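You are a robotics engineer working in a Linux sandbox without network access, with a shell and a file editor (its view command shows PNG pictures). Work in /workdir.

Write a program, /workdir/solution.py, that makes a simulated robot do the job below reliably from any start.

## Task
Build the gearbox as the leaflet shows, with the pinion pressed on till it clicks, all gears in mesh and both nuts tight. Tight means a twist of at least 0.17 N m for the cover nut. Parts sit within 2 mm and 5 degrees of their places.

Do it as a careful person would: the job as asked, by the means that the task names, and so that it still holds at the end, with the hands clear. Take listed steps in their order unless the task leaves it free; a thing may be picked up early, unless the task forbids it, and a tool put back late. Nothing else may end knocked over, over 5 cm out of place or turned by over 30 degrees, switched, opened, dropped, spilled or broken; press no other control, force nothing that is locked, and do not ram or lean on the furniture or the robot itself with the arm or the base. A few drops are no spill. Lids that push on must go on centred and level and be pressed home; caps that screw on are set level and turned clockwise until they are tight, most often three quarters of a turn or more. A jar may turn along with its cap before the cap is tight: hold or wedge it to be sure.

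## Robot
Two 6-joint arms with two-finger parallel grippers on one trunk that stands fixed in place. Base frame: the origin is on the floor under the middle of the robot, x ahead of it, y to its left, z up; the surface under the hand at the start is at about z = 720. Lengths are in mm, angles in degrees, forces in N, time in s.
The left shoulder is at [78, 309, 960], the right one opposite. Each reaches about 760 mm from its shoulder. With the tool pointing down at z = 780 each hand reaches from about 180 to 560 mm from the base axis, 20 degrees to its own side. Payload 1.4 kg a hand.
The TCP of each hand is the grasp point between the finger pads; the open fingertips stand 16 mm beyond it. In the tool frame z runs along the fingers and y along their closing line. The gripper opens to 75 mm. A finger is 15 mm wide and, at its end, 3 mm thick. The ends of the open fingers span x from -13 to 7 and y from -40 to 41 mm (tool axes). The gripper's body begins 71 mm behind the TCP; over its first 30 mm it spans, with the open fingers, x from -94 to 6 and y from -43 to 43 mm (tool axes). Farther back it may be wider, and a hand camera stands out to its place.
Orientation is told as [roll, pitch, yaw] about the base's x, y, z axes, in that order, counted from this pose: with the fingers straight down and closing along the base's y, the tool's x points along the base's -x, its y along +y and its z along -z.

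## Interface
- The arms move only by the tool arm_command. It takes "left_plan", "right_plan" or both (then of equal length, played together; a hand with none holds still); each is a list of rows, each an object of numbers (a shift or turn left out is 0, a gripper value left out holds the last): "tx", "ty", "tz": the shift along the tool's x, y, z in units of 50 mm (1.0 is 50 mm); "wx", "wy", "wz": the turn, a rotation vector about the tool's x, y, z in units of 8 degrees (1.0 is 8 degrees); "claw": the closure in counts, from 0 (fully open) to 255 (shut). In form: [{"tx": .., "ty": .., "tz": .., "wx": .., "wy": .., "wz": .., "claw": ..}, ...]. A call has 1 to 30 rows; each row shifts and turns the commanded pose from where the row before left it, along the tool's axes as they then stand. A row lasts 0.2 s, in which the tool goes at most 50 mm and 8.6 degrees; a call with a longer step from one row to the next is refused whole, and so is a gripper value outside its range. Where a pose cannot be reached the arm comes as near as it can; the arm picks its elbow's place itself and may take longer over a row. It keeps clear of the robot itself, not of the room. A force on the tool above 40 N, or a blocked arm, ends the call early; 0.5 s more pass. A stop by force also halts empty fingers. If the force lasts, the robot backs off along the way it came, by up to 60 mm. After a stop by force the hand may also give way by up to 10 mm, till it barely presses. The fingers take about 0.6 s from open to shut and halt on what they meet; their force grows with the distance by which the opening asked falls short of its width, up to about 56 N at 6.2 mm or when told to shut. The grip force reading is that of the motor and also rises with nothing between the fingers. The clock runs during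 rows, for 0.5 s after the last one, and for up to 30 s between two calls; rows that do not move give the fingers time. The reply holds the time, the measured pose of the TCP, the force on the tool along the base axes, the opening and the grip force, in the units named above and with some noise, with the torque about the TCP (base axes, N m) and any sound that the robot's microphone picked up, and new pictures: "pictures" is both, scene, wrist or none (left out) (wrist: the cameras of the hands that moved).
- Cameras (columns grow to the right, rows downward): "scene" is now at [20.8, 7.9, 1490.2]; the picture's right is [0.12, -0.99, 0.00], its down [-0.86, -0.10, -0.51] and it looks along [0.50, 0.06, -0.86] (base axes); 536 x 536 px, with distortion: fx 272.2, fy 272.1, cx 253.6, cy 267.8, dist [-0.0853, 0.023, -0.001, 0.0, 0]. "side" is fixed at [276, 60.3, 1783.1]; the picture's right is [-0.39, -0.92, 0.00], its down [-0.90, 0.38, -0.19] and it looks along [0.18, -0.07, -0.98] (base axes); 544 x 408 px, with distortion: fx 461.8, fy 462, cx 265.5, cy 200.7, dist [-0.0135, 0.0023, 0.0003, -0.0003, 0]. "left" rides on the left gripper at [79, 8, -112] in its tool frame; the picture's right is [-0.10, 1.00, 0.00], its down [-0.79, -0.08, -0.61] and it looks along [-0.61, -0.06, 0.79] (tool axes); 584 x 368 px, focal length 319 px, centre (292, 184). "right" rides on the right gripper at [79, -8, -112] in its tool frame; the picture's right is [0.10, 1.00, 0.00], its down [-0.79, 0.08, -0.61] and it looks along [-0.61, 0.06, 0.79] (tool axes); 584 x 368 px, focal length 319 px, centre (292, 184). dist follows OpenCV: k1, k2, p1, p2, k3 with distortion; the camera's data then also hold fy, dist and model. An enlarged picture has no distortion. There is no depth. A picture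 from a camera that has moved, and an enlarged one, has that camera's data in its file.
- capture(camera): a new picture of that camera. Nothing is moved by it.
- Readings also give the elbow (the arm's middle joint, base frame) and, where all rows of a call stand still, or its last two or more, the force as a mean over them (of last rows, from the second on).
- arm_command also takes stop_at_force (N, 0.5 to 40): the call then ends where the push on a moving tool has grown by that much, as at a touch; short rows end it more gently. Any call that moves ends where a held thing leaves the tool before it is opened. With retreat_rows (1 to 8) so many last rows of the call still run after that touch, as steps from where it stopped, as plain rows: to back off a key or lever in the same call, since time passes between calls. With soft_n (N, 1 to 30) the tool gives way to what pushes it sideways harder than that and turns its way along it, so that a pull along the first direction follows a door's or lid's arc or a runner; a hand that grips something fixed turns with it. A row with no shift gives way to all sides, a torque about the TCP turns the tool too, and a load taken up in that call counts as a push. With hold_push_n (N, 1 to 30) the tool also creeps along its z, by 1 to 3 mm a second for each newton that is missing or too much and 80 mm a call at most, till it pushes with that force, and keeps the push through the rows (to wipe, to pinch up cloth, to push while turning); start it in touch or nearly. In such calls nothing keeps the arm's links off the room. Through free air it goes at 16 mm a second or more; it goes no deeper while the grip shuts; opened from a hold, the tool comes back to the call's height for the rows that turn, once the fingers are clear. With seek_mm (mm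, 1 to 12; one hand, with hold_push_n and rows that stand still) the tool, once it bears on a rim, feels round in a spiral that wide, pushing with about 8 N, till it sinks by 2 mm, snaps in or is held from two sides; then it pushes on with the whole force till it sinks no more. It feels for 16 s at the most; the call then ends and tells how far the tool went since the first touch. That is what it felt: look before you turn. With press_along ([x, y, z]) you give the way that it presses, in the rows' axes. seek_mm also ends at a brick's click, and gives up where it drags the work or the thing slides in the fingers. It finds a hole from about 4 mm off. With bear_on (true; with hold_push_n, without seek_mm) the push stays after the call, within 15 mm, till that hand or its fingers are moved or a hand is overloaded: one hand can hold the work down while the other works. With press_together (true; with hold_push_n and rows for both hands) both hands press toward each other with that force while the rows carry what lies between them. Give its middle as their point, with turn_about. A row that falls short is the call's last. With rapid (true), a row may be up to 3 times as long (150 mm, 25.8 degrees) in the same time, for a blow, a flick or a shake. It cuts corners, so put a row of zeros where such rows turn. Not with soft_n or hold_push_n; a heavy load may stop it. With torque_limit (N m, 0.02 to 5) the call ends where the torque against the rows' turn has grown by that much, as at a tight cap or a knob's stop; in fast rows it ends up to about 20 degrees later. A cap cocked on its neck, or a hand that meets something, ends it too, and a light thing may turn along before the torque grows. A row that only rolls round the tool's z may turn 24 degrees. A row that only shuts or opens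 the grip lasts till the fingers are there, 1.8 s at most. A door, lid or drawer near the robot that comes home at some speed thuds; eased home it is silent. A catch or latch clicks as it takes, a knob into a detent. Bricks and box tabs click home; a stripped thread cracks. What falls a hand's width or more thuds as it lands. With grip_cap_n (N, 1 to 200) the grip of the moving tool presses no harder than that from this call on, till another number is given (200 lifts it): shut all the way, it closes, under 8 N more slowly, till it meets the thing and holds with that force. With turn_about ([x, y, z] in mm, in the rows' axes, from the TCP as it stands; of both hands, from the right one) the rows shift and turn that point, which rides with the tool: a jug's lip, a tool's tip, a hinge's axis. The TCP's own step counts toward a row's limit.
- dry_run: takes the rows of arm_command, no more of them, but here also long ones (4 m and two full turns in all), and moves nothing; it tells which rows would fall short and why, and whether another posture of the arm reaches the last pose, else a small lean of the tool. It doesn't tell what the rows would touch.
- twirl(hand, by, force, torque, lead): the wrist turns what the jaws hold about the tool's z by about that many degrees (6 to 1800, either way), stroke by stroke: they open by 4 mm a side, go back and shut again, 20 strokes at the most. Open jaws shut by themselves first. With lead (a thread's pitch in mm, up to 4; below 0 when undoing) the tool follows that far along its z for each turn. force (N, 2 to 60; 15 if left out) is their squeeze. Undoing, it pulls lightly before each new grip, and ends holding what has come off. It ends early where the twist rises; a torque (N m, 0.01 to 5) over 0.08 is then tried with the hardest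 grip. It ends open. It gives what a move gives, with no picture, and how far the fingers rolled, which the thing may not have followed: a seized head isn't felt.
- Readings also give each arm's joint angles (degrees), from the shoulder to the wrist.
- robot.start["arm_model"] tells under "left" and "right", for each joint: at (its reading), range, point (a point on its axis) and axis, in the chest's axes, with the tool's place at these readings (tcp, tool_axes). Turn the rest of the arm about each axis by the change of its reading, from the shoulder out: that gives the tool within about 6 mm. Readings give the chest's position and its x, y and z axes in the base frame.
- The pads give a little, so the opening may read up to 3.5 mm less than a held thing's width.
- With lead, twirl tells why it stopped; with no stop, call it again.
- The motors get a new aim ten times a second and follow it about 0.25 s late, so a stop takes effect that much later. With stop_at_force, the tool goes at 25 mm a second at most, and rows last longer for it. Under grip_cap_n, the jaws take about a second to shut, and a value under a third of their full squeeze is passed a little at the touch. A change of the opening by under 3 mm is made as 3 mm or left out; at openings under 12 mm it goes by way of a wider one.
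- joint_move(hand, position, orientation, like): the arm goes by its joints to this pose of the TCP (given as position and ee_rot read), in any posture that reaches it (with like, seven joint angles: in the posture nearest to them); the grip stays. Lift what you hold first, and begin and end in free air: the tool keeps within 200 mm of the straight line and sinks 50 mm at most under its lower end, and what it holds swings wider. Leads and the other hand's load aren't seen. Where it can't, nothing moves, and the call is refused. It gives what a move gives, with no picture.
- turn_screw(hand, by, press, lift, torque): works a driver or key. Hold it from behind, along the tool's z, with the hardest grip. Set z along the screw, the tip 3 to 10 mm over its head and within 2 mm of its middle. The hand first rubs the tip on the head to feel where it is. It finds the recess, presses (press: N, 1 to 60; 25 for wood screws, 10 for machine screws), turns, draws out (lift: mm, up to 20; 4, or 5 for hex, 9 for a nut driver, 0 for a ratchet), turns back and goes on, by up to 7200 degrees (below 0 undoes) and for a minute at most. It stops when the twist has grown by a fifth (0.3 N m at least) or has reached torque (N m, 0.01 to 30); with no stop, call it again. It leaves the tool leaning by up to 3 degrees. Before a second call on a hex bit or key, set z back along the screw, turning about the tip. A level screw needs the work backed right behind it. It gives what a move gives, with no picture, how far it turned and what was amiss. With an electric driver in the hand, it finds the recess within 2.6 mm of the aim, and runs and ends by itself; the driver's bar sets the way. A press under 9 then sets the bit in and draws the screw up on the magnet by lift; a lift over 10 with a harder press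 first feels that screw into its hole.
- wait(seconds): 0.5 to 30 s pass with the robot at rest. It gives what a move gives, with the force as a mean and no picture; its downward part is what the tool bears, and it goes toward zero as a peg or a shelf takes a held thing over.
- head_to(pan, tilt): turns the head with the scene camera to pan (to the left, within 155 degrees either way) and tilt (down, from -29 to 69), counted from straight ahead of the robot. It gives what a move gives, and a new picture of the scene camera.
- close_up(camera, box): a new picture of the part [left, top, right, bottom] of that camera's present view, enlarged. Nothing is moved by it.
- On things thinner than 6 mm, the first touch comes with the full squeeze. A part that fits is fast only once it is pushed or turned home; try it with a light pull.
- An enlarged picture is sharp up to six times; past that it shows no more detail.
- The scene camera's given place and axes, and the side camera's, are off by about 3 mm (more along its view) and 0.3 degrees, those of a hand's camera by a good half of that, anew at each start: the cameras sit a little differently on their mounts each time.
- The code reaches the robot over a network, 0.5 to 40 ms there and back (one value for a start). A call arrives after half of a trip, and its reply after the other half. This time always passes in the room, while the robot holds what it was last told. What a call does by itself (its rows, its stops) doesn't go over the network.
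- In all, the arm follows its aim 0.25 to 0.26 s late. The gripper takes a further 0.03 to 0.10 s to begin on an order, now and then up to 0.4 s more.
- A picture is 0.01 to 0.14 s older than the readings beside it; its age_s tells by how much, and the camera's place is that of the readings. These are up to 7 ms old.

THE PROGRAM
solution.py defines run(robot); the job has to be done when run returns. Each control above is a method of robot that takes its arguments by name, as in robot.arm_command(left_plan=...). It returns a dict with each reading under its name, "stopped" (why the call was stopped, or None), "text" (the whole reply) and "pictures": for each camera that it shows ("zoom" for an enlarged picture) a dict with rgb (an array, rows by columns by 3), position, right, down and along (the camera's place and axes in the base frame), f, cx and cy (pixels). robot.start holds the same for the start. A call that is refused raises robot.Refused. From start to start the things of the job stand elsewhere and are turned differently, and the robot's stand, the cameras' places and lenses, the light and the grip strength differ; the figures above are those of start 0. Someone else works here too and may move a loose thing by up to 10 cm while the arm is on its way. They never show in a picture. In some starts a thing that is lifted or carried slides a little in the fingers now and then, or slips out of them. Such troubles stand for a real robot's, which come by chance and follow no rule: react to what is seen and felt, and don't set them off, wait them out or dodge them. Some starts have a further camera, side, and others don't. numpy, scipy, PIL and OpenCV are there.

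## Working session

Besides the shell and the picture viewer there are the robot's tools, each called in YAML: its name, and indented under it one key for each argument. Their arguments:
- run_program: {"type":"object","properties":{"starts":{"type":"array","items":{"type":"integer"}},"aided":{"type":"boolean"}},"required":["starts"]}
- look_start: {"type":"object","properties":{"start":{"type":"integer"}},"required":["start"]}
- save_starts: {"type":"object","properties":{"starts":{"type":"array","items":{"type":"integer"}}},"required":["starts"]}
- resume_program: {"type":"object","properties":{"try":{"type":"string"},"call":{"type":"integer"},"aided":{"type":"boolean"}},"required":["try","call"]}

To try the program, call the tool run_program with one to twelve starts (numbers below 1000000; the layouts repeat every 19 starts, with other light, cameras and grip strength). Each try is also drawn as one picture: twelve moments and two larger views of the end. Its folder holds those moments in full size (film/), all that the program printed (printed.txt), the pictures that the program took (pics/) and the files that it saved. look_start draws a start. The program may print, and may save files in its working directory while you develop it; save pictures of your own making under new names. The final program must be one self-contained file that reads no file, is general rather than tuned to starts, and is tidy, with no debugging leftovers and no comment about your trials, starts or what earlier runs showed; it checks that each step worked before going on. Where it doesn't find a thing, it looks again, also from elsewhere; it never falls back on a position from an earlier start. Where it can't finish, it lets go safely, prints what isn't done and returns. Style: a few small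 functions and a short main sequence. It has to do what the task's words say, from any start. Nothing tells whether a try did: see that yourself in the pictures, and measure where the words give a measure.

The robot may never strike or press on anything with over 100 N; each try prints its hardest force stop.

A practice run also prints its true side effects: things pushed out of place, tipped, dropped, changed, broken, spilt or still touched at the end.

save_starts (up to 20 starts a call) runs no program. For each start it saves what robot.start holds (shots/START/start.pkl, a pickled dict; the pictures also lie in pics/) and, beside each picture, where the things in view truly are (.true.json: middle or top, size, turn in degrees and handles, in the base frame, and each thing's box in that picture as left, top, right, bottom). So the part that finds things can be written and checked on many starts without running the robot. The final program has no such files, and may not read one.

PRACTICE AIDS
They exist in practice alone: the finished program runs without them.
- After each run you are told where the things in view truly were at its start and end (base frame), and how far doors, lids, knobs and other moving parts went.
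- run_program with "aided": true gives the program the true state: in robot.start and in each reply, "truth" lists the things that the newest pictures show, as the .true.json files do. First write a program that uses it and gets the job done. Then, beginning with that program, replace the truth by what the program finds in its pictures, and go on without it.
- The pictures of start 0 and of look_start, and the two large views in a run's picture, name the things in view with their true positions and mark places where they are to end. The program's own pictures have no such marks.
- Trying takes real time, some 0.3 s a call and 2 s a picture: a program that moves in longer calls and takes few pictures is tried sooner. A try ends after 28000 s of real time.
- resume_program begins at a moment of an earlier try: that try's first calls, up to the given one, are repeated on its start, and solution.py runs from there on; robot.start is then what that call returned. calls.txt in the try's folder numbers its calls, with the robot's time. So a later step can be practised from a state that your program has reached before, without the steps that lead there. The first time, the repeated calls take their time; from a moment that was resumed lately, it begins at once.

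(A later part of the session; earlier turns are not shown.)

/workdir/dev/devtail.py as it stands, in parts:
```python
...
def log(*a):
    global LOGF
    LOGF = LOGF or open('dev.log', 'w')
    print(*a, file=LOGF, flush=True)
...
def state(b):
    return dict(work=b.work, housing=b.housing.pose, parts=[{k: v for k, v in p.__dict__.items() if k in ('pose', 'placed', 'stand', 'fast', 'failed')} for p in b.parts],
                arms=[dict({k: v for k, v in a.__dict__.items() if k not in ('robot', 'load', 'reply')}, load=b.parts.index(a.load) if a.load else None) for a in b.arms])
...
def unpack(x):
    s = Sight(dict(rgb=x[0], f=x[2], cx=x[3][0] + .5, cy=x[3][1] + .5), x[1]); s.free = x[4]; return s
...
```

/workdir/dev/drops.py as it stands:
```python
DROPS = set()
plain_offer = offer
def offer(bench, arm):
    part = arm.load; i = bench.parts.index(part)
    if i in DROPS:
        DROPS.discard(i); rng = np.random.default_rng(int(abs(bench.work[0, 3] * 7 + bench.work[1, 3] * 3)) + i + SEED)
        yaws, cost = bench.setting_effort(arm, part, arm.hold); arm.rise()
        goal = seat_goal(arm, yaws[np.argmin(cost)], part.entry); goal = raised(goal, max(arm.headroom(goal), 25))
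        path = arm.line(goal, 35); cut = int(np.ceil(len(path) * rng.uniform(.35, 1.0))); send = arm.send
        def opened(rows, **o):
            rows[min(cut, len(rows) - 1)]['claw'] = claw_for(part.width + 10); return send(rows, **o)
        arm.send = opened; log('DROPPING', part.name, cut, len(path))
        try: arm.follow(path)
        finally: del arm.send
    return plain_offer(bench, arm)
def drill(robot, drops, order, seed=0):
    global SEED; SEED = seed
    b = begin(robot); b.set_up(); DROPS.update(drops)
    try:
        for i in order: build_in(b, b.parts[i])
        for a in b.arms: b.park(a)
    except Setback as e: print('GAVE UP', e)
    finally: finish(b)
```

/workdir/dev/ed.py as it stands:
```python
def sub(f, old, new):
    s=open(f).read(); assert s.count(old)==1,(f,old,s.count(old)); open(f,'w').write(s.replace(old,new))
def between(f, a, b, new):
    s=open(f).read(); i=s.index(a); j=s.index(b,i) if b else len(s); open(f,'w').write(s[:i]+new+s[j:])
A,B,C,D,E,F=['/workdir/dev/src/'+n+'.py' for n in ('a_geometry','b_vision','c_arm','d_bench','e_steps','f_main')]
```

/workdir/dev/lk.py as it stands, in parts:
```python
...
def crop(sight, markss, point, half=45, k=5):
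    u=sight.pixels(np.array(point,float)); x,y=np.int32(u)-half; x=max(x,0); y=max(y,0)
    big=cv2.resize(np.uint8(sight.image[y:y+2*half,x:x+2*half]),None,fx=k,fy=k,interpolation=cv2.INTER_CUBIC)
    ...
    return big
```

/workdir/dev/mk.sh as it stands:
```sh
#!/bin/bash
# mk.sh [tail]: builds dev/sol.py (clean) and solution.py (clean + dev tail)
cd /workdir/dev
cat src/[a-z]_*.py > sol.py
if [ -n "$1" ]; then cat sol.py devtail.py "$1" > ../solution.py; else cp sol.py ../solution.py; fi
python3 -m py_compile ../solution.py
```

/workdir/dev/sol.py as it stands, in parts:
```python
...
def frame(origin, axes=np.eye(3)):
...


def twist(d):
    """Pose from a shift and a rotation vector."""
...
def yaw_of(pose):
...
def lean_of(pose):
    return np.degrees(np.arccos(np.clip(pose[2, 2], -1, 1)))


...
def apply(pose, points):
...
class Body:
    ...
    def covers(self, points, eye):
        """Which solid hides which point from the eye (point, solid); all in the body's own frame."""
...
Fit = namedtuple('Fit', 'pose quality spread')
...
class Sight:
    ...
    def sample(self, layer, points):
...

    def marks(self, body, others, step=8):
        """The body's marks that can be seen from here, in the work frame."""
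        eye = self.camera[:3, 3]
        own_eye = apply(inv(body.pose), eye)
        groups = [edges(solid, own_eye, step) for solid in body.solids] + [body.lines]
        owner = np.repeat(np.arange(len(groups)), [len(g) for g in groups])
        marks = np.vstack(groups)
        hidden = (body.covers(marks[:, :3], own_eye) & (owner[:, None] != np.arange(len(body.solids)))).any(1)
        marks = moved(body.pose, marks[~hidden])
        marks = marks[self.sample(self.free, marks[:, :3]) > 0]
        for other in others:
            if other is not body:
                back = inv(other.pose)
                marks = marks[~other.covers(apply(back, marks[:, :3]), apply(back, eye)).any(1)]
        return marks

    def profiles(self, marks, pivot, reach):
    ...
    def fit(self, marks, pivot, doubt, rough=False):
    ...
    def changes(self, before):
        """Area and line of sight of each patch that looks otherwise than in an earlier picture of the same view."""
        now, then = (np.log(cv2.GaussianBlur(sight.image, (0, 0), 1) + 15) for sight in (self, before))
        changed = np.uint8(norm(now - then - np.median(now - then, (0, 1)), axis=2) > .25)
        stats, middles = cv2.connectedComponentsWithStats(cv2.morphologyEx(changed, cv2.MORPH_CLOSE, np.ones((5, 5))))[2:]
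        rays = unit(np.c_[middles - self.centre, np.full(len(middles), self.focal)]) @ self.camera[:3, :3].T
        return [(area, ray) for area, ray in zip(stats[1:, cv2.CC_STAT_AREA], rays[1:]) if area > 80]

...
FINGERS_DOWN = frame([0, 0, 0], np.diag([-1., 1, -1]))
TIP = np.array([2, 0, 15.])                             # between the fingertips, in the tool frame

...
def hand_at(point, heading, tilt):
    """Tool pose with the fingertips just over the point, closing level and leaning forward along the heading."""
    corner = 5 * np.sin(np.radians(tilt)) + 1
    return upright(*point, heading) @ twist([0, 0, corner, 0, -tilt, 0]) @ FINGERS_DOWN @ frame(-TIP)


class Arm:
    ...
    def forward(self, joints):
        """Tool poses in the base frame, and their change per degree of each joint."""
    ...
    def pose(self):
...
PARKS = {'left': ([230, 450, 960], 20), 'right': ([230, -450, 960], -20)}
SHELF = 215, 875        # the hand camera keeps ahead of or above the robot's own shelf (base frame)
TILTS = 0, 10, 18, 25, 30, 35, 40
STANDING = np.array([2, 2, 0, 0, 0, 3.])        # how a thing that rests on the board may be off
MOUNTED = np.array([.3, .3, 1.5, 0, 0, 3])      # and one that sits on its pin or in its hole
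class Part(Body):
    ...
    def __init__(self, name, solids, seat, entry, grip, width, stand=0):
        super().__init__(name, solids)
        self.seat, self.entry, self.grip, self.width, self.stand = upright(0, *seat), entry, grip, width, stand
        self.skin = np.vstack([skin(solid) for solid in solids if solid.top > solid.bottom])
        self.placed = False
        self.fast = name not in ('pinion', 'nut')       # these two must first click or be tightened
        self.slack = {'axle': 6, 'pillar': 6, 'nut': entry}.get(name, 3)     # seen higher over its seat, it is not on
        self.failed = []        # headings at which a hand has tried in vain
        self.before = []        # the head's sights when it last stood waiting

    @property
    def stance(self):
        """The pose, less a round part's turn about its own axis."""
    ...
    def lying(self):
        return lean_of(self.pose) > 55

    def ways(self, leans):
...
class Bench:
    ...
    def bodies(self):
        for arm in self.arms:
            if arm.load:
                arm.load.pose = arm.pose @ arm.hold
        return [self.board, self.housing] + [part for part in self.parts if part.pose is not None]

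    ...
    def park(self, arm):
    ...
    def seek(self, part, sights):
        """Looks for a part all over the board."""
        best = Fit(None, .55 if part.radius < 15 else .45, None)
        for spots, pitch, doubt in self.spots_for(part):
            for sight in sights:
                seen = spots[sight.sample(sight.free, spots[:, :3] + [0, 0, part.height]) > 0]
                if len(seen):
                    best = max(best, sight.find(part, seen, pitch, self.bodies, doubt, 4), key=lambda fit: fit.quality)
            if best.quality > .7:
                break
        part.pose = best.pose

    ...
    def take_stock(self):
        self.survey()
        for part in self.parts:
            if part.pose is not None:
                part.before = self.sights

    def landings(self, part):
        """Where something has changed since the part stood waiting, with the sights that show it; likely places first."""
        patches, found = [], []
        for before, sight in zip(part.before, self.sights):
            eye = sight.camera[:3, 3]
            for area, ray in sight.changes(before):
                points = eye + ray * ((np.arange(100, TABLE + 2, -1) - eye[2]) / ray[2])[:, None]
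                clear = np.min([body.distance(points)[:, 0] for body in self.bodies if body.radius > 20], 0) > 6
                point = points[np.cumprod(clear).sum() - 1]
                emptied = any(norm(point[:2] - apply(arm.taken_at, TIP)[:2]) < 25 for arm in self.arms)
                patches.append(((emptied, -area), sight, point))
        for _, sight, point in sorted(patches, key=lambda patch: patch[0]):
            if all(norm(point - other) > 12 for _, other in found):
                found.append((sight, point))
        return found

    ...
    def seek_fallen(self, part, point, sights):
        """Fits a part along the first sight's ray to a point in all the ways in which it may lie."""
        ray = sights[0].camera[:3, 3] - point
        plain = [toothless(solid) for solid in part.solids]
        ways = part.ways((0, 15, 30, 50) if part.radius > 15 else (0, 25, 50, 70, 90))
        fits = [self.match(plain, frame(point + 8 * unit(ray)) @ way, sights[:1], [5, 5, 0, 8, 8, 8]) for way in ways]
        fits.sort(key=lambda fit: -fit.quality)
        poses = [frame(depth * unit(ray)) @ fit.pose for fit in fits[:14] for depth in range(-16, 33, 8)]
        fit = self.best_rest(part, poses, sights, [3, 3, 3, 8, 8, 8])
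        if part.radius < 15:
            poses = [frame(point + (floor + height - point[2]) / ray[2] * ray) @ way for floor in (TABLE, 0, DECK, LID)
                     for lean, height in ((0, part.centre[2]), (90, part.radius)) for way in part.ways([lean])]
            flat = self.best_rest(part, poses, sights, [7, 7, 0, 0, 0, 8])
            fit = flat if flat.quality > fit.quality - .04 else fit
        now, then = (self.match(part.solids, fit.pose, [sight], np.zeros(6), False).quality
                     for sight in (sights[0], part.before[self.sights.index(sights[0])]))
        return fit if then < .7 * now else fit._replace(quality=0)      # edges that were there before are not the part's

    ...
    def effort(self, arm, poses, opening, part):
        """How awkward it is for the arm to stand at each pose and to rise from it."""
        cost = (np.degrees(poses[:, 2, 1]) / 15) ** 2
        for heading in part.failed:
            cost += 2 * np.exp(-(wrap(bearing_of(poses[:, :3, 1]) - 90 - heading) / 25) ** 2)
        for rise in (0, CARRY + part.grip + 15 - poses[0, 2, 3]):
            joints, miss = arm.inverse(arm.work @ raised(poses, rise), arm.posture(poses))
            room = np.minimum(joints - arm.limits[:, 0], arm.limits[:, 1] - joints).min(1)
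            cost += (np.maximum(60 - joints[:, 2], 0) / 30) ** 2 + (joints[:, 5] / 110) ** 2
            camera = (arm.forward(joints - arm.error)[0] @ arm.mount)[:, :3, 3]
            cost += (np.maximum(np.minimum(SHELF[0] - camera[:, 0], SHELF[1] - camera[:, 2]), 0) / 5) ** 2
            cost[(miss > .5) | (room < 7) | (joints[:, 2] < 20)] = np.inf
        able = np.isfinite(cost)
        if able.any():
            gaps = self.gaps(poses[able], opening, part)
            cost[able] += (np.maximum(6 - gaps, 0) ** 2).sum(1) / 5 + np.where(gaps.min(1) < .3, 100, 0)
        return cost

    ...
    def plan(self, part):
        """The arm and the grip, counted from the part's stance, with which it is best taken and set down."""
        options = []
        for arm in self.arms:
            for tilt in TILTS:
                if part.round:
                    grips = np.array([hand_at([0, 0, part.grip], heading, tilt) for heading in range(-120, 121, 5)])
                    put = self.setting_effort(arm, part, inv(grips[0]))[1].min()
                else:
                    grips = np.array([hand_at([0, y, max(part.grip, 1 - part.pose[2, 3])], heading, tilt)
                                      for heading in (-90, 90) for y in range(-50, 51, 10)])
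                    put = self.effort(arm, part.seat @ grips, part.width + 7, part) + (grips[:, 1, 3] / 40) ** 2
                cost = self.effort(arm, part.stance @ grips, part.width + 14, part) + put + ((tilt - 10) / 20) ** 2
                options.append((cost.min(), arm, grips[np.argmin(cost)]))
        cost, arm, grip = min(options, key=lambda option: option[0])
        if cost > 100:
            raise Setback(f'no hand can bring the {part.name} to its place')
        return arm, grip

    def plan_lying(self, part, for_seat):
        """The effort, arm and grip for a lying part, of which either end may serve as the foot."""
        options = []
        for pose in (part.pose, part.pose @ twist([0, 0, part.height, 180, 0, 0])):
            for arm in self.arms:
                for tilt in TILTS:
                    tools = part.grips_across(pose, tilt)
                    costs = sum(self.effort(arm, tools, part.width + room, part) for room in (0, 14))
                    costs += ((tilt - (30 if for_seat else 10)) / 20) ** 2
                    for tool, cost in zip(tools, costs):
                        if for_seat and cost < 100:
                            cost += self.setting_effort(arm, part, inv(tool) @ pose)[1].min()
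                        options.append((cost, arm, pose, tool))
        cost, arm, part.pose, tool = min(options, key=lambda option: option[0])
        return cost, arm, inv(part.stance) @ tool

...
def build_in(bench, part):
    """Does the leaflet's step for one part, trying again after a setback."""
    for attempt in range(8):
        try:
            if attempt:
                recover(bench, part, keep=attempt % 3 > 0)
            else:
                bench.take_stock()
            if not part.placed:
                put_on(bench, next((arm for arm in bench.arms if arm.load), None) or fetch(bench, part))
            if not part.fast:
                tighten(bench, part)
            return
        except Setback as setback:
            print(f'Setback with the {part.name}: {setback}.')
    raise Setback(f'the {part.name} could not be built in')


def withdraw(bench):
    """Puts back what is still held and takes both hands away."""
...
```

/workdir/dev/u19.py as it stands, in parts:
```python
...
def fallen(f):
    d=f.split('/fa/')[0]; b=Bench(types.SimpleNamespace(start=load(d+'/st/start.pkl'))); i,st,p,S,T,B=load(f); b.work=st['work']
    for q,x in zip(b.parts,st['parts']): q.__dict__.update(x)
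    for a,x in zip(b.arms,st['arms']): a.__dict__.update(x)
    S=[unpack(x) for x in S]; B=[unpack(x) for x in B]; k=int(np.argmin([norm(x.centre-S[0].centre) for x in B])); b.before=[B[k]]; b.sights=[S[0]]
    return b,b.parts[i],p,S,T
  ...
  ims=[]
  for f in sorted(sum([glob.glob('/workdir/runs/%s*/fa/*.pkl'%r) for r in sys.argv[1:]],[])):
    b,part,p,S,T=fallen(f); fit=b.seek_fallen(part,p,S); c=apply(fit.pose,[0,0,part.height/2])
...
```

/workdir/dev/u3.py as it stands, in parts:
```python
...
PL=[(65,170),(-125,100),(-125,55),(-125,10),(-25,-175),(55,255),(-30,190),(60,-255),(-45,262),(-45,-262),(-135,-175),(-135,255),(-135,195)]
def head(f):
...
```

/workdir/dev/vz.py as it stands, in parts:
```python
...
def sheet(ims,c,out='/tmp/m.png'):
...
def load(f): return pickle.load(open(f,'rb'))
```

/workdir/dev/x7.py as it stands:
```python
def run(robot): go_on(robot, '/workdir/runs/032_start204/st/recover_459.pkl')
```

```bash
cd /workdir/runs/034_start204; grep -v "STATE" dev.log | sed 's/corr \[[^]]*\]//; s/  */ /g' | cut -c1-190 | awk '/^-- search/{p=1} p' | grep -v " move n.*\] $" | head -70; grep -h "short\|out of reach" -r dev.log | cut -c1-300; python3 - <<'E'
import os; print(os.listdir('.'))
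E
```

```text
-- search
 landings [array([ -4.7 , 102.39, 87. ]), array([-136.39, 252.59, 6. ])]
-- peer
[472 607] look l q0.79 sd0.27 tip [-31.2 146.82 116.14]
[475 615] look r q0.75 sd0.25 tip [-37.42 39.85 115.98]
 fallen nut q0.77 [ -5.5 104.15 92.94] axis [ 0.47 -0.68 -0.56] lean 124 true (-5.0, 103.0, 75.0, -113.0, 55)
-- fetch
-- lay_out
===== lying False nut cost 0.5 left tilt 10 heading -55 at [-4.08 5.88 4.06]
-- pick
[478 628] look l q0.76 sd0.25 tip [ -3. 101.93 118.63]
[480 629] look l q0.78 sd0.24 tip [ -9.77 107.23 118.52]
 refind nut q0.68 [ -2.01 99.35 89.65 -53.9 -18.16 32.84] mid [ -5.52 104.08 93.62] (-5.0, 103.0, 75.0, -113.0, 55) 
[482 631] look l q0.79 sd0.23 tip [ -4.32 105.86 102.41]
 refind nut q0.72 [ -1.98 99.08 89.7 -53.88 -18.06 32.71] mid [ -5.47 103.82 93.67] (-5.0, 103.0, 75.0, -113.0, 55) 
[484 633] look l q0.80 sd0.20 tip [ -7.07 105.42 85.56]
 refind nut q0.76 [ -2.1 99.24 89.72 -53.83 -17.99 32.62] mid [ -5.58 103.98 93.7 ] (-5.0, 103.0, 75.0, -113.0, 55) 
[486 635] press 2 at [ -7.26 106.96 79.49 -3.38 -8.99 -54.64] F[-0.3, 0.1, 2.9] T[-0.04, 0.0, -0.01] 
[487 636] open 0 -> 22.9 56.5 
[488 636] look l q0.82 sd0.19 tip [ -7.62 106.49 80.7 ]
 hold q0.69/0.69 change [ 0.23 -0.55 0.12 0.25 0.16 -0.16] mid [ -5.11 102.4 ] foot 89.8 lean 55.6 true (-5.0, 102.0, 75.0, -110.0, 53)
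===== spot [-159.36 -180.89 11.5 ] axis [-0.59 0.81 -0. ]
-- set_down
[491 642] look l q0.67 sd0.60 tip [-159.2 -178.8 110.56] load [-157.91 -181.67 123.54 -85.47 -28.98 26.7 ]
SETBACK in set_down the left hand fell short
-- recover
-- set_down
[495 648] look l q0.75 sd0.22 tip [ -5.24 102.99 112.53] load [ 0.26 95.15 121.83 -54.86 -17.55 33.17]
[497 650] look l q0.78 sd0.21 tip [ -7.35 105.77 103.27] load [ -2. 97.62 112.38 -53.55 -17.83 32.08]
[500 654] press 2 at [ 0.56 99.39 89.92 -53.46 -18.11 32.39] F[-0.4, -0.5, 2.0] T[-0.03, 0.02, 0.02] 
-- release
[501 655] press 0 at [ 0.97 99.16 90.83 -53.54 -18.18 32.36] F[-0.8, 0.5, 0.2] T[-0.02, -0.01, 0.02] 
[502 656] open 30.4 -> 29.9 0.1 
 seek nut [ 46.44 117.68 -0. 0. -0. -0.01]
-- fetch
===== nut left tilt 10 heading 5
-- pick
[508 669] look l q0.83 sd0.39 tip [ 47.36 115.32 117.55]
[510 672] look l q0.78 sd0.24 tip [ 49.12 116.74 41.05]
 refind nut q0.17 [ 45.67 108.89 -0. 0. -0. -0.01] NOT THERE
SETBACK in pick the nut is not where it was
-- recover
-- search
 landings [array([-136.43, 252.65, 6. ]), array([-23. , -29.94, 84. ]), array([-21.39, -2.57, 85. ]), array([11.62, 52.69, 87. ]), array([-7.87, 96.06, 87. ])]
-- peer
[516 682] look l q0.88 sd0.73 tip [-160.61 298.38 116.25]
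[519 690] look r q0.82 sd0.44 tip [-166.05 166.49 116.2 ]
 fallen nut q0.10 [-150.76 249.64 11.99] axis [ 0.95 -0.03 0.31] lean 72 true (-135.0, 195.0, 0.0, -90.0, 0)
-- peer
[522 705] look l q0.82 sd0.28 tip [-49.87 8.42 116.17]
[525 713] look r q0.77 sd0.23 tip [-48.2 -74.75 114.95]
 fallen nut q0.00 [-28.71 -21.17 88.79] axis [0.94 0.02 0.35] lean 69 true (-3.0, 103.0, 75.0, -115.0, 59)
-- peer
[528 726] look l q0.81 sd0.25 tip [-44.05 38.13 118.52]
[531 734] look r q0.73 sd0.25 tip [-45.96 -40.56 116.32]
 fallen nut q0.00 [-28.11 1.1 89. ] axis [0.95 0.01 0.32] lean 71 true (-3.0, 103.0, 75.0, -115.0, 59)
-- peer
[534 747] look l q0.78 sd0.25 tip [-10.16 88.33 121.68]
[537 755] look r q0.79 sd0.26 tip [-10.66 12.46 117.47]
 fallen nut q0.30 [ 3.07 42.38 96.01] axis [0.95 0.02 0.31] lean 72 true (-3.0, 103.0, 75.0, -115.0, 59)
-- fetch
===== nut left tilt 10 heading 5
-- pick
[540 771] look l q0.90 sd0.44 tip [ 48.8 113.21 122.47]
[542 774] look l q0.75 sd0.26 tip [ 47.56 117.6 38.65]
 refind nut q0.11 [ 48.15 112.5 0. -0. -0. -0.03] NOT THERE
SETBACK in pick the nut is not where it was
-- recover
-- search
 landings [array([-136.49, 252.62, 6. ]), array([-22.73, -24.49, 84. ]), array([-23.28, -0.38, 83. ]), array([11.63, 52.39, 87. ]), array([-7.84, 96. , 87. ])]
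SETBACK in set_down the left hand fell short
['film', 'calls.txt', 'solution.py', 'ov', 'fa', 'dev.log', 'printed.txt', 'moves.pkl', 'calls.pkl', 'pics', 'st', 'lk', 'film.png']
```

```bash
cd /workdir/runs/034_start204; python3 - <<'E'
import pickle
for c in pickle.load(open('calls.pkl','rb')):
    if c[0] in (490,492): print(c[0],c[3]['text'][:900],'\n')
E
cd /workdir/dev; sed -i 's/b.before=\[B\[k\]\]/b.before=b.parts[i].before=[B[k]]/' u19.py; python3 u19.py 034 2>&1 | head -1; cat > v6.py <<'E'
from u19 import *
b,part,p,S,T=fallen('/workdir/runs/034_start204/fa/475.pkl'); fit=b.seek_fallen(part,p,S); part.pose=fit.pose
sheet([crop(s,[s.marks(part,b.bodies)],part.middle,50,5) for s in S],3)
E
python3 v6.py
```

```text
490 time: 642.5
left_position: [218.7, -194.8, 877.2]
left_ee_rot: [-0.4, -46.3, -55.9]
left_force: [-0.6, 2.6, -0.5]
left_torque: [0.03, 0.03, -0.01]
left_grip_width: 22.9
left_grip_force: 55.4
left_joint angles: [75.4, 30.8, 0.0, 98.9, 5.6, 103.6, 13.8]
left_elbow: [99.0, 150.1, 1187.2]
right_position: [244.9, -455.1, 973.5]
right_ee_rot: [0.7, -2.6, -20.5]
right_force: [-0.5, 0.6, -0.7]
right_torque: [-0.01, -0.02, -0.02]
right_grip_width: 75.1
right_grip_force: 0.1
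right_joint angles: [-37.9, 0.3, 0.0, 105.4, 72.0, 88.6, -17.4]
right_elbow: [77.0, -313.2, 1223.8]
left joints allow a turn about the tool's z of: [110.0, -100.0]
chest position: [0.0, -0.1, 960.0]
chest axes: [[1.0, 0.0, 0.0], [0.0, 1.0, 0.0], [0.0, 0.0, 1.0]]
head pan, tilt: [-4.5, 64.0] 

492 time: 643.9
left_position: [220.5, -193.5, 856.7]
left_ee_rot: [-1.2, -46.1, -55.2]
left_force: [0.2, 1.0, 1.6]
left_torque: [0.0, 0.0, 0.01]
left_grip_width: 22.9
left_grip_force: 55.7
left_joint angles: [75.0, 32.6, 0.0, 101.1, 1.7, 103.0, 13.9]
left_elbow: [101.8, 142.9, 1182.0]
left hand out of reach, approached as far as the arm can: row 4 (row 4: the arm would meet the robot's body; short by 9.0 mm and 0.0 degrees)
right_position: [245.0, -455.2, 973.6]
right_ee_rot: [0.7, -2.6, -20.5]
right_force: [-1.0, 1.1, 0.1]
right_torque: [0.0, 0.0, -0.03]
right_grip_width: 75.1
right_grip_force: 0.1
right_joint angles: [-37.9, 0.3, 0.0, 105.3, 72.0, 88.6, -17.4]
right_elbow: [77.0, -313.2, 1223.8]
left joints allow a turn about the tool's z of: [70.0, -100.0]
chest position: [0.0, -0.1, 960.0]
chest axes: [[1.0, 0.0, 0.0], [0.0, 1.0, 0.0], [0.0, 0.0, 1.0]]
head pan, tilt: [-4.5, 64.0] 

034_start204/fa/475.pkl nut q0.77 [ -5.5 104.1  92.9] lean 124 per view [0.12, 0.84, 0.7, 0.77] (-5.0, 103.0, 75.0, -113.0, 55)
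```

View /tmp/m.png

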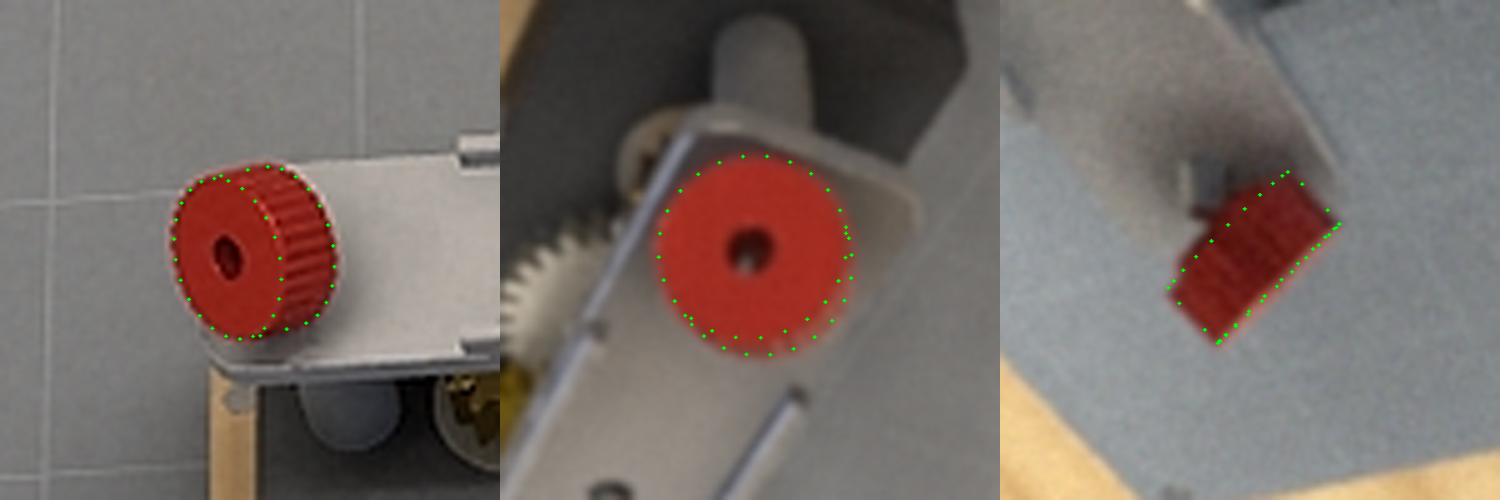

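```bash
cd /workdir/dev; python3 - <<'E'
from ed import *
sub(C,"corner = 5 * np.sin(np.radians(tilt)) + 1","corner = 5 * np.sin(np.radians(abs(tilt))) + 1")
sub(D,"        return lean_of(self.pose) > 55\n","        return lean_of(self.pose) > (55 if self.height > 2 * self.radius else 70)\n\n    def reversed(self, pose):\n        return pose @ twist([*2 * self.centre, 180, 0, 0])\n")
sub(D,"for pose in (part.pose, part.pose @ twist([0, 0, part.height, 180, 0, 0])):","for pose in (part.pose, part.reversed(part.pose)):")
sub(D,'''            fit = flat if flat.quality > fit.quality - .04 else fit
''','''            fit = flat if flat.quality > fit.quality - .04 else fit
            fit = fit._replace(pose=min(fit.pose, part.reversed(fit.pose), key=lean_of))
''')
sub(D,'''        for arm in self.arms:
            for tilt in TILTS:
                if part.round:''','''        for arm in self.arms:
            for tilt in TILTS + (-15, -30, -45) * int(part.askew):
                if part.round:''')
sub(D,'''            camera = (arm.forward(joints - arm.error)[0] @ arm.mount)[:, :3, 3]
''','''            tool = arm.forward(joints - arm.error)[0]
            camera, wrist = (tool @ arm.mount)[:, :3, 3], (tool @ WRIST)[:, :3, 3]
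            cost += (np.maximum(TRUNK - norm(wrist[:, :2], axis=1), 0) / 5) ** 2
''')
sub(D,"SHELF = 215, 875        # the hand camera keeps ahead of or above the robot's own shelf (base frame)\n","SHELF = 215, 875        # the hand camera keeps ahead of or above the robot's own shelf (base frame)\nTRUNK = 200             # and the wrist so far from the robot's axis\n")
sub(C,"TIP = np.array","WRIST = frame([0, 0, -200])\nTIP = np.array")
# visibility
sub(B,'''        marks = marks[self.sample(self.free, marks[:, :3]) > 0]
        for other in others:
            if other is not body:
                back = inv(other.pose)
                marks = marks[~other.covers(apply(back, marks[:, :3]), apply(back, eye)).any(1)]
        return marks
''','''        return marks[self.shows(marks[:, :3], [other for other in others if other is not body])]
''')
sub(B,'''    def marks(self, body, others, step=8):
        """The body's marks that can be seen from here, in the work frame."""
        eye = self.camera[:3, 3]
        own_eye = apply(inv(body.pose), eye)
''','''    def shows(self, points, bodies):
        """Which points are in the picture and not behind one of the bodies."""
        shown = self.sample(self.free, points) > 0
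        for body in bodies:
            back = inv(body.pose)
            shown[shown] = ~body.covers(apply(back, points[shown]), apply(back, self.camera[:3, 3])).any(1)
        return shown

    def marks(self, body, others, step=8):
        """The body's marks that can be seen from here, in the work frame."""
        own_eye = apply(inv(body.pose), self.camera[:3, 3])
''')
sub(D,"seen = spots[sight.sample(sight.free, spots[:, :3] + [0, 0, part.height]) > 0]","seen = spots[sight.shows(spots[:, :3] + [-part.sizes[0, 2], 0, part.height], large)]")
sub(D,'''        best = Fit(None, .55 if part.radius < 15 else .45, None)
''','''        best = Fit(None, .55 if part.radius < 15 else .45, None)
        large = [body for body in self.bodies[1:] if body.radius > 100]
''')
# changes
sub(B,'''        changed = np.uint8(norm(now - then - np.median(now - then, (0, 1)), axis=2) > .25)
        stats, middles = cv2.connectedComponentsWithStats(cv2.morphologyEx(changed, cv2.MORPH_CLOSE, np.ones((5, 5))))[2:]
''','''        now, near = now - np.median(now - then, (0, 1)), np.ones((3, 3))
        changed = np.uint8(norm(now - np.clip(now, cv2.erode(then, near), cv2.dilate(then, near)), axis=2) > .22)
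        stats, middles = cv2.connectedComponentsWithStats(cv2.morphologyEx(changed, cv2.MORPH_CLOSE, np.ones((7, 7))))[2:]
''')
sub(B,"if area > 80]","if area > 50]")
sub(D,"        self.before = []        # the head's sights when it last stood waiting\n","        self.before = []        # the head's sights when it last stood waiting\n        self.waited_at = None\n")
sub(D,"                part.before = self.sights\n","                part.before, part.waited_at = self.sights, part.middle\n")
sub(D,"emptied = any(norm(point[:2] - apply(arm.taken_at, TIP)[:2]) < 25 for arm in self.arms)","emptied = norm((point - part.waited_at)[:2]) < 30")
sub(F,"for attempt in range(8):","for attempt in range(10):")
sub('devtail.py',"('pose', 'placed', 'stand', 'fast', 'failed')","('pose', 'placed', 'stand', 'fast', 'failed', 'waited_at')")
E
./mk.sh x7.py; cat > v7.py <<'E'
from u19 import *
import re
# landings on saved head sights
for run in ('034_start204','031_start3','031_start12'):
    d='/workdir/runs/'+run
    for f in sorted(glob.glob(d+'/fa/*.pkl')):
        n=int(f[-7:-4]); h=[x for x in sorted(glob.glob(d+'/lk/head_*')) if int(x[-7:-4])<n][-1]
        if h==globals().get('lasth'): continue
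        lasth=h; b,part,p,S,T=fallen(f); part.before=[unpack(x) for x in load(f)[5]]; b.sights=head(h)[1]; part.waited_at=np.array([*PL[b.parts.index(part)],0])
        print(f[14:],part.name,[q.round().tolist() for s,q in b.landings(part)],[t[1:4] for t in T])
b,part,p,S,T=fallen('/workdir/runs/034_start204/fa/475.pkl'); fit=b.seek_fallen(part,p,S); part.pose=fit.pose; print(lean_of(fit.pose))
arm,grip=b.plan(part); t=part.stance@grip; print(arm.side,180-lean_of(grip),180-lean_of(t),yaw_of(t@FINGERS_DOWN))
b,S=head('/workdir/runs/033_start204/lk/head_462.pkl'); b.parts[11].pose=None; b.seek(b.parts[11],S); print(b.parts[11].pose)
E
python3 v7.py; cat u7.py | head -30
```

```text
034_start204/fa/475.pkl nut [[-4.0, 102.0, 87.0], [-137.0, 252.0, 6.0]] [(-5.0, 103.0, 75.0), (-135.0, 195.0, 0.0)]
034_start204/fa/519.pkl nut [[-3.0, 102.0, 87.0], [-136.0, 252.0, 6.0]] [(-3.0, 103.0, 75.0), (-135.0, 195.0, 0.0)]
034_start204/fa/551.pkl nut [[-3.0, 102.0, 87.0], [-137.0, 252.0, 6.0]] [(-3.0, 103.0, 75.0), (-135.0, 195.0, 0.0)]
034_start204/fa/583.pkl nut [[-3.0, 102.0, 87.0], [-137.0, 252.0, 6.0]] [(-3.0, 103.0, 75.0), (-135.0, 195.0, 0.0)]
031_start3/fa/029.pkl axle [[-87.0, 34.0, 6.0], [-113.0, 105.0, 6.0]] [(-82.0, 35.0, -1.0), (-125.0, 55.0, 3.0), (-125.0, 10.0, 3.0)]
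031_start3/fa/099.pkl axle [[-85.0, 11.0, 6.0], [-115.0, 57.0, 6.0]] [(0.0, 42.0, 24.0), (-81.0, 13.0, -1.0), (-125.0, 10.0, 3.0)]
031_start3/fa/165.pkl axle [] [(-0.9002855333761772, 44.02273509780635, 24.0), (-0.9002855333761772, 12.022735097806347, 24.0), (-34.90028553337618, -15.977264902193653, 10.0)]
031_start3/fa/192.pkl axle [[-73.0, -15.0, 6.0], [-113.0, 11.0, 6.0]] [(0.0, 42.0, 24.0), (0.0, 10.0, 24.0), (-68.0, -14.0, -1.0)]
031_start3/fa/258.pkl axle [[-73.0, -16.0, 6.0], [-114.0, 12.0, 6.0]] [(0.0, 42.0, 24.0), (1.0, 10.0, 24.0), (-68.0, -14.0, -1.0)]
031_start12/fa/037.pkl axle [[-85.0, 33.0, 6.0], [-75.0, 25.0, 6.0], [-117.0, 104.0, 6.0]] [(-82.0, 34.0, -1.0), (-125.0, 55.0, 3.0), (-125.0, 10.0, 3.0)]
031_start12/fa/057.pkl axle [[-85.0, 33.0, 6.0], [-117.0, 104.0, 6.0]] [(-82.0, 34.0, -1.0), (-125.0, 55.0, 3.0), (-125.0, 10.0, 3.0)]
031_start12/fa/077.pkl axle [[-85.0, 33.0, 6.0], [-117.0, 104.0, 6.0]] [(-82.0, 34.0, -1.0), (-125.0, 55.0, 3.0), (-125.0, 10.0, 3.0)]
031_start12/fa/102.pkl axle [[-85.0, 33.0, 6.0], [-76.0, 25.0, 6.0], [-117.0, 104.0, 6.0]] [(-82.0, 34.0, -1.0), (-125.0, 55.0, 3.0), (-125.0, 10.0, 3.0)]
031_start12/fa/149.pkl axle [[-82.0, 41.0, 6.0], [-66.0, 28.0, 6.0], [-117.0, 104.0, 6.0]] [(-78.0, 42.0, -1.0), (-125.0, 55.0, 3.0), (-125.0, 10.0, 3.0)]
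031_start12/fa/157.pkl axle [[-81.0, 41.0, 6.0], [-66.0, 29.0, 6.0], [-117.0, 104.0, 6.0]] [(-78.0, 42.0, -1.0), (-125.0, 55.0, 3.0), (-125.0, 10.0, 3.0)]
56.05251986537768
left 9.999999999999972 66.05241815912282 -54.973436016510256
None
import sys,json,time; sys.path.insert(0,'/workdir/dev')
from lk import *
def nominal(s, upto=0):
    st=pickle.load(open('/workdir/shots/%d/start.pkl'%s,'rb')); b=Bench(types.SimpleNamespace(start=st))
    tr=json.load(open('/workdir/shots/%d/pics/000_scene.true.json'%s)); tr=tr if isinstance(tr,list) else tr['things']
    h=[t for t in tr if 'housing' in t['name']][0]; b.work=upright(*h['centre'][:2],740)
    for a in b.arms: a.work=b.work
    pl=[(65,170),(-125,100),(-125,55),(-125,10),(-25,-175),(55,255),(-30,190),(60,-255),(-45,262),(-45,-262),(-135,-175),(-135,255),(-135,195)]
    for i,(p,x) in enumerate(zip(b.parts,pl)):
        p.pose=upright(*x,p.stand) if i>=upto else p.seat.copy(); p.placed=i<upto
    return b
if __name__=='__main__':
  for s in (0,3,5,18,1,7,12,2):
    b=nominal(s,13); print('start',s,b.work[:2,3])
    for p in b.parts[11:]:
        for a in b.arms:
            row=[]
            for tilt in (0,10,18,25,30,35,40):
                H=np.arange(-180,181,5); poses=np.array([p.seat@hand_at([0,0,4],h,tilt) for h in H])
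                c=b.effort(a,poses,35,p); ok=c<3
                row.append('%d:%s'%(tilt,'%d..%d(%d)'%(H[ok].min(),H[ok].max(),5*ok.sum()-5) if ok.any() else '-'))
            print('   ',p.seat[1,3],a.side[0],*row)
```

```bash
cd /workdir/dev; python3 - <<'E'
from ed import *
sub(D,'''                cost = self.effort(arm, part.stance @ grips, part.width + 14, part) + put + ((tilt - 10) / 20) ** 2
''','''                tools = part.stance @ grips
                slant = ((tilt - 10) ** 2 + (lean_of(tools @ FINGERS_DOWN) - 10) ** 2) / 800
                cost = self.effort(arm, tools, part.width + 14, part) + put + slant
''')
sub(A,"np.clip(pose[2, 2], -1, 1)","np.clip(pose[..., 2, 2], -1, 1)")
E
./mk.sh x7.py; cat > v7.py <<'E'
from u19 import *
b,part,p,S,T=fallen('/workdir/runs/034_start204/fa/475.pkl'); fit=b.seek_fallen(part,p,S); part.pose=fit.pose; print(lean_of(fit.pose))
arm,grip=b.plan(part); t=part.stance@grip; print(arm.side,180-lean_of(grip),180-lean_of(t),yaw_of(t@FINGERS_DOWN))
d='/workdir/runs/031_start3'; f=d+'/fa/165.pkl'; h=[x for x in sorted(glob.glob(d+'/lk/head_*')) if int(x[-7:-4])<165][-1]; print(h)
b,part,p,S,T=fallen(f); B=[unpack(x) for x in load(f)[5]]; N=head(h)[1]; print(p)
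sheet([crop(s,[],p,70,3) for s in B+N],4)
E
python3 v7.py; grep -n "landings\|fallen\|SETBACK\|=====" ../runs/031_start3/dev.log | sed -n 14,30p | cut -c1-220
```

```text
56.05251986537768
left 0.0 56.05251986537769 -55.0
/workdir/runs/031_start3/lk/head_148.pkl
[-37.  -20.1  35. ]
180:===== lying True axle cost 10.1 left tilt 35 heading -93 at [-0.09 -1.87 42.92]
252:===== axle left tilt 18 heading -30
273:SETBACK in put_on the axle is no longer in the fingers
280:    landings [array([-36.96, -20.09,  35.  ]), array([-112.44,   11.79,    6.  ])]
282:    fallen axle q0.88 [-41.82 -18.64  51.89] axis [-0.93 -0.11  0.36] lean 69 true (-0.9002855333761772, 12.022735097806347, 24.0, -163.0, 0)
286:===== lying False axle cost 0.5 left tilt 18 heading 7 at [ 0.5   0.06 29.2 ]
311:SETBACK in pick the fingers missed the axle
319:    landings [array([-72.46, -15.34,   6.  ]), array([-112.54,   11.73,    6.  ])]
325:    fallen axle q0.55 [-69.74 -14.48   3.  ] axis [ 0.15 -0.99  0.  ] lean 90 true (-68.0, -14.0, -1.0, -172.0, 90)
331:    fallen axle q0.00 [-114.71   18.89   16.71] axis [-0.01  1.    0.02] lean 89 true (-68.0, -14.0, -1.0, -172.0, 90)
334:===== lying True axle cost 9.5 left tilt 35 heading -82 at [ 0.27 -1.85 42.92]
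335:===== lying True axle cost 9.5 left tilt 35 heading -82 at [ 0.27 -1.85 42.92]
401:SETBACK in lower the axle does not go down
421:    landings [array([-37.04,  -5.08,  28.  ]), array([-112.93,   11.93,    6.  ]), array([-73.39, -15.65,   6.  ])]
423:    fallen axle q0.00 [-47.23  -7.26  42.65] axis [-0.53  0.26  0.81] lean 36 true (-0.9002855333761772, 12.022735097806347, 24.0, -162.0, 0)
429:    fallen axle q0.00 [-114.65   19.13   16.83] axis [ 0.   -1.   -0.01] lean 90 true (-68.0, -14.0, -1.0, -171.0, 90)
435:    fallen axle q0.59 [-70.61 -14.46   3.  ] axis [-0.15  0.99 -0.  ] lean 90 true (-68.0, -14.0, -1.0, -171.0, 90)
```

View /tmp/m.png

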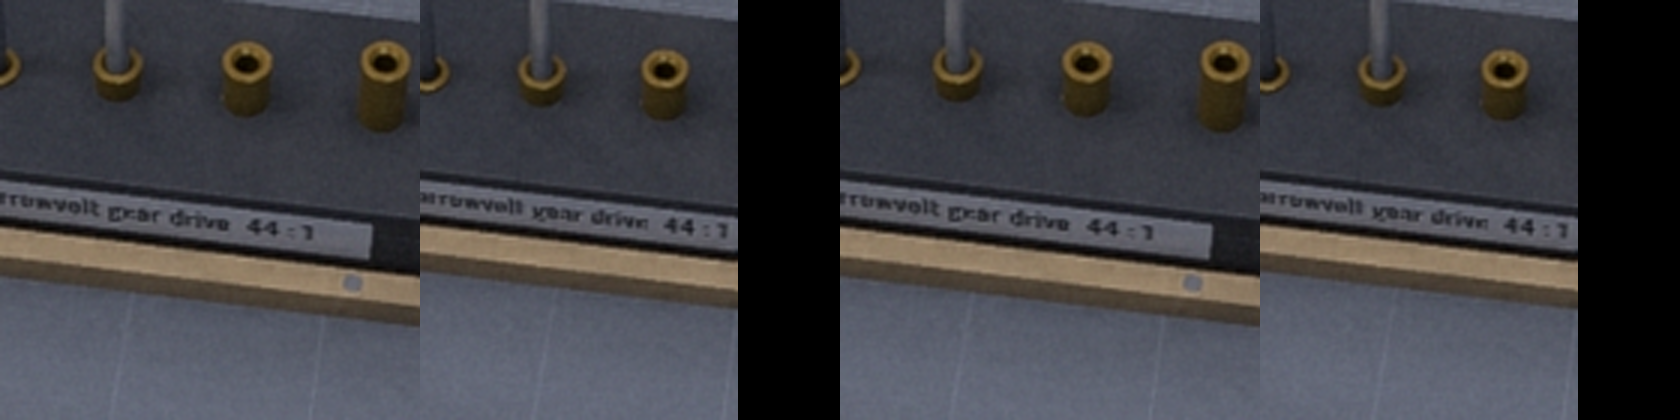

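```bash
cd /workdir/dev; python3 - <<'E'
from ed import *
sub('drops.py','''    try:
        for i in order: build_in(b, b.parts[i])
        for a in b.arms: b.park(a)
    except Setback as e: print('GAVE UP', e)
''','''    try:
        for i in order:
            try: build_in(b, b.parts[i])
            except Setback as e:
                log('GAVE UP', e); print('GAVE UP', e); withdraw(b); p = b.parts[i]; p.pose = p.seat.copy(); p.placed = p.fast = True
        withdraw(b)
''')
E
(cat drops.py; echo "def run(robot): drill(robot, [0,2,4,5,6,7,9,10,11,12], range(13), 1)") > x10.py; ./mk.sh x10.py
```

```text
(no output)
```

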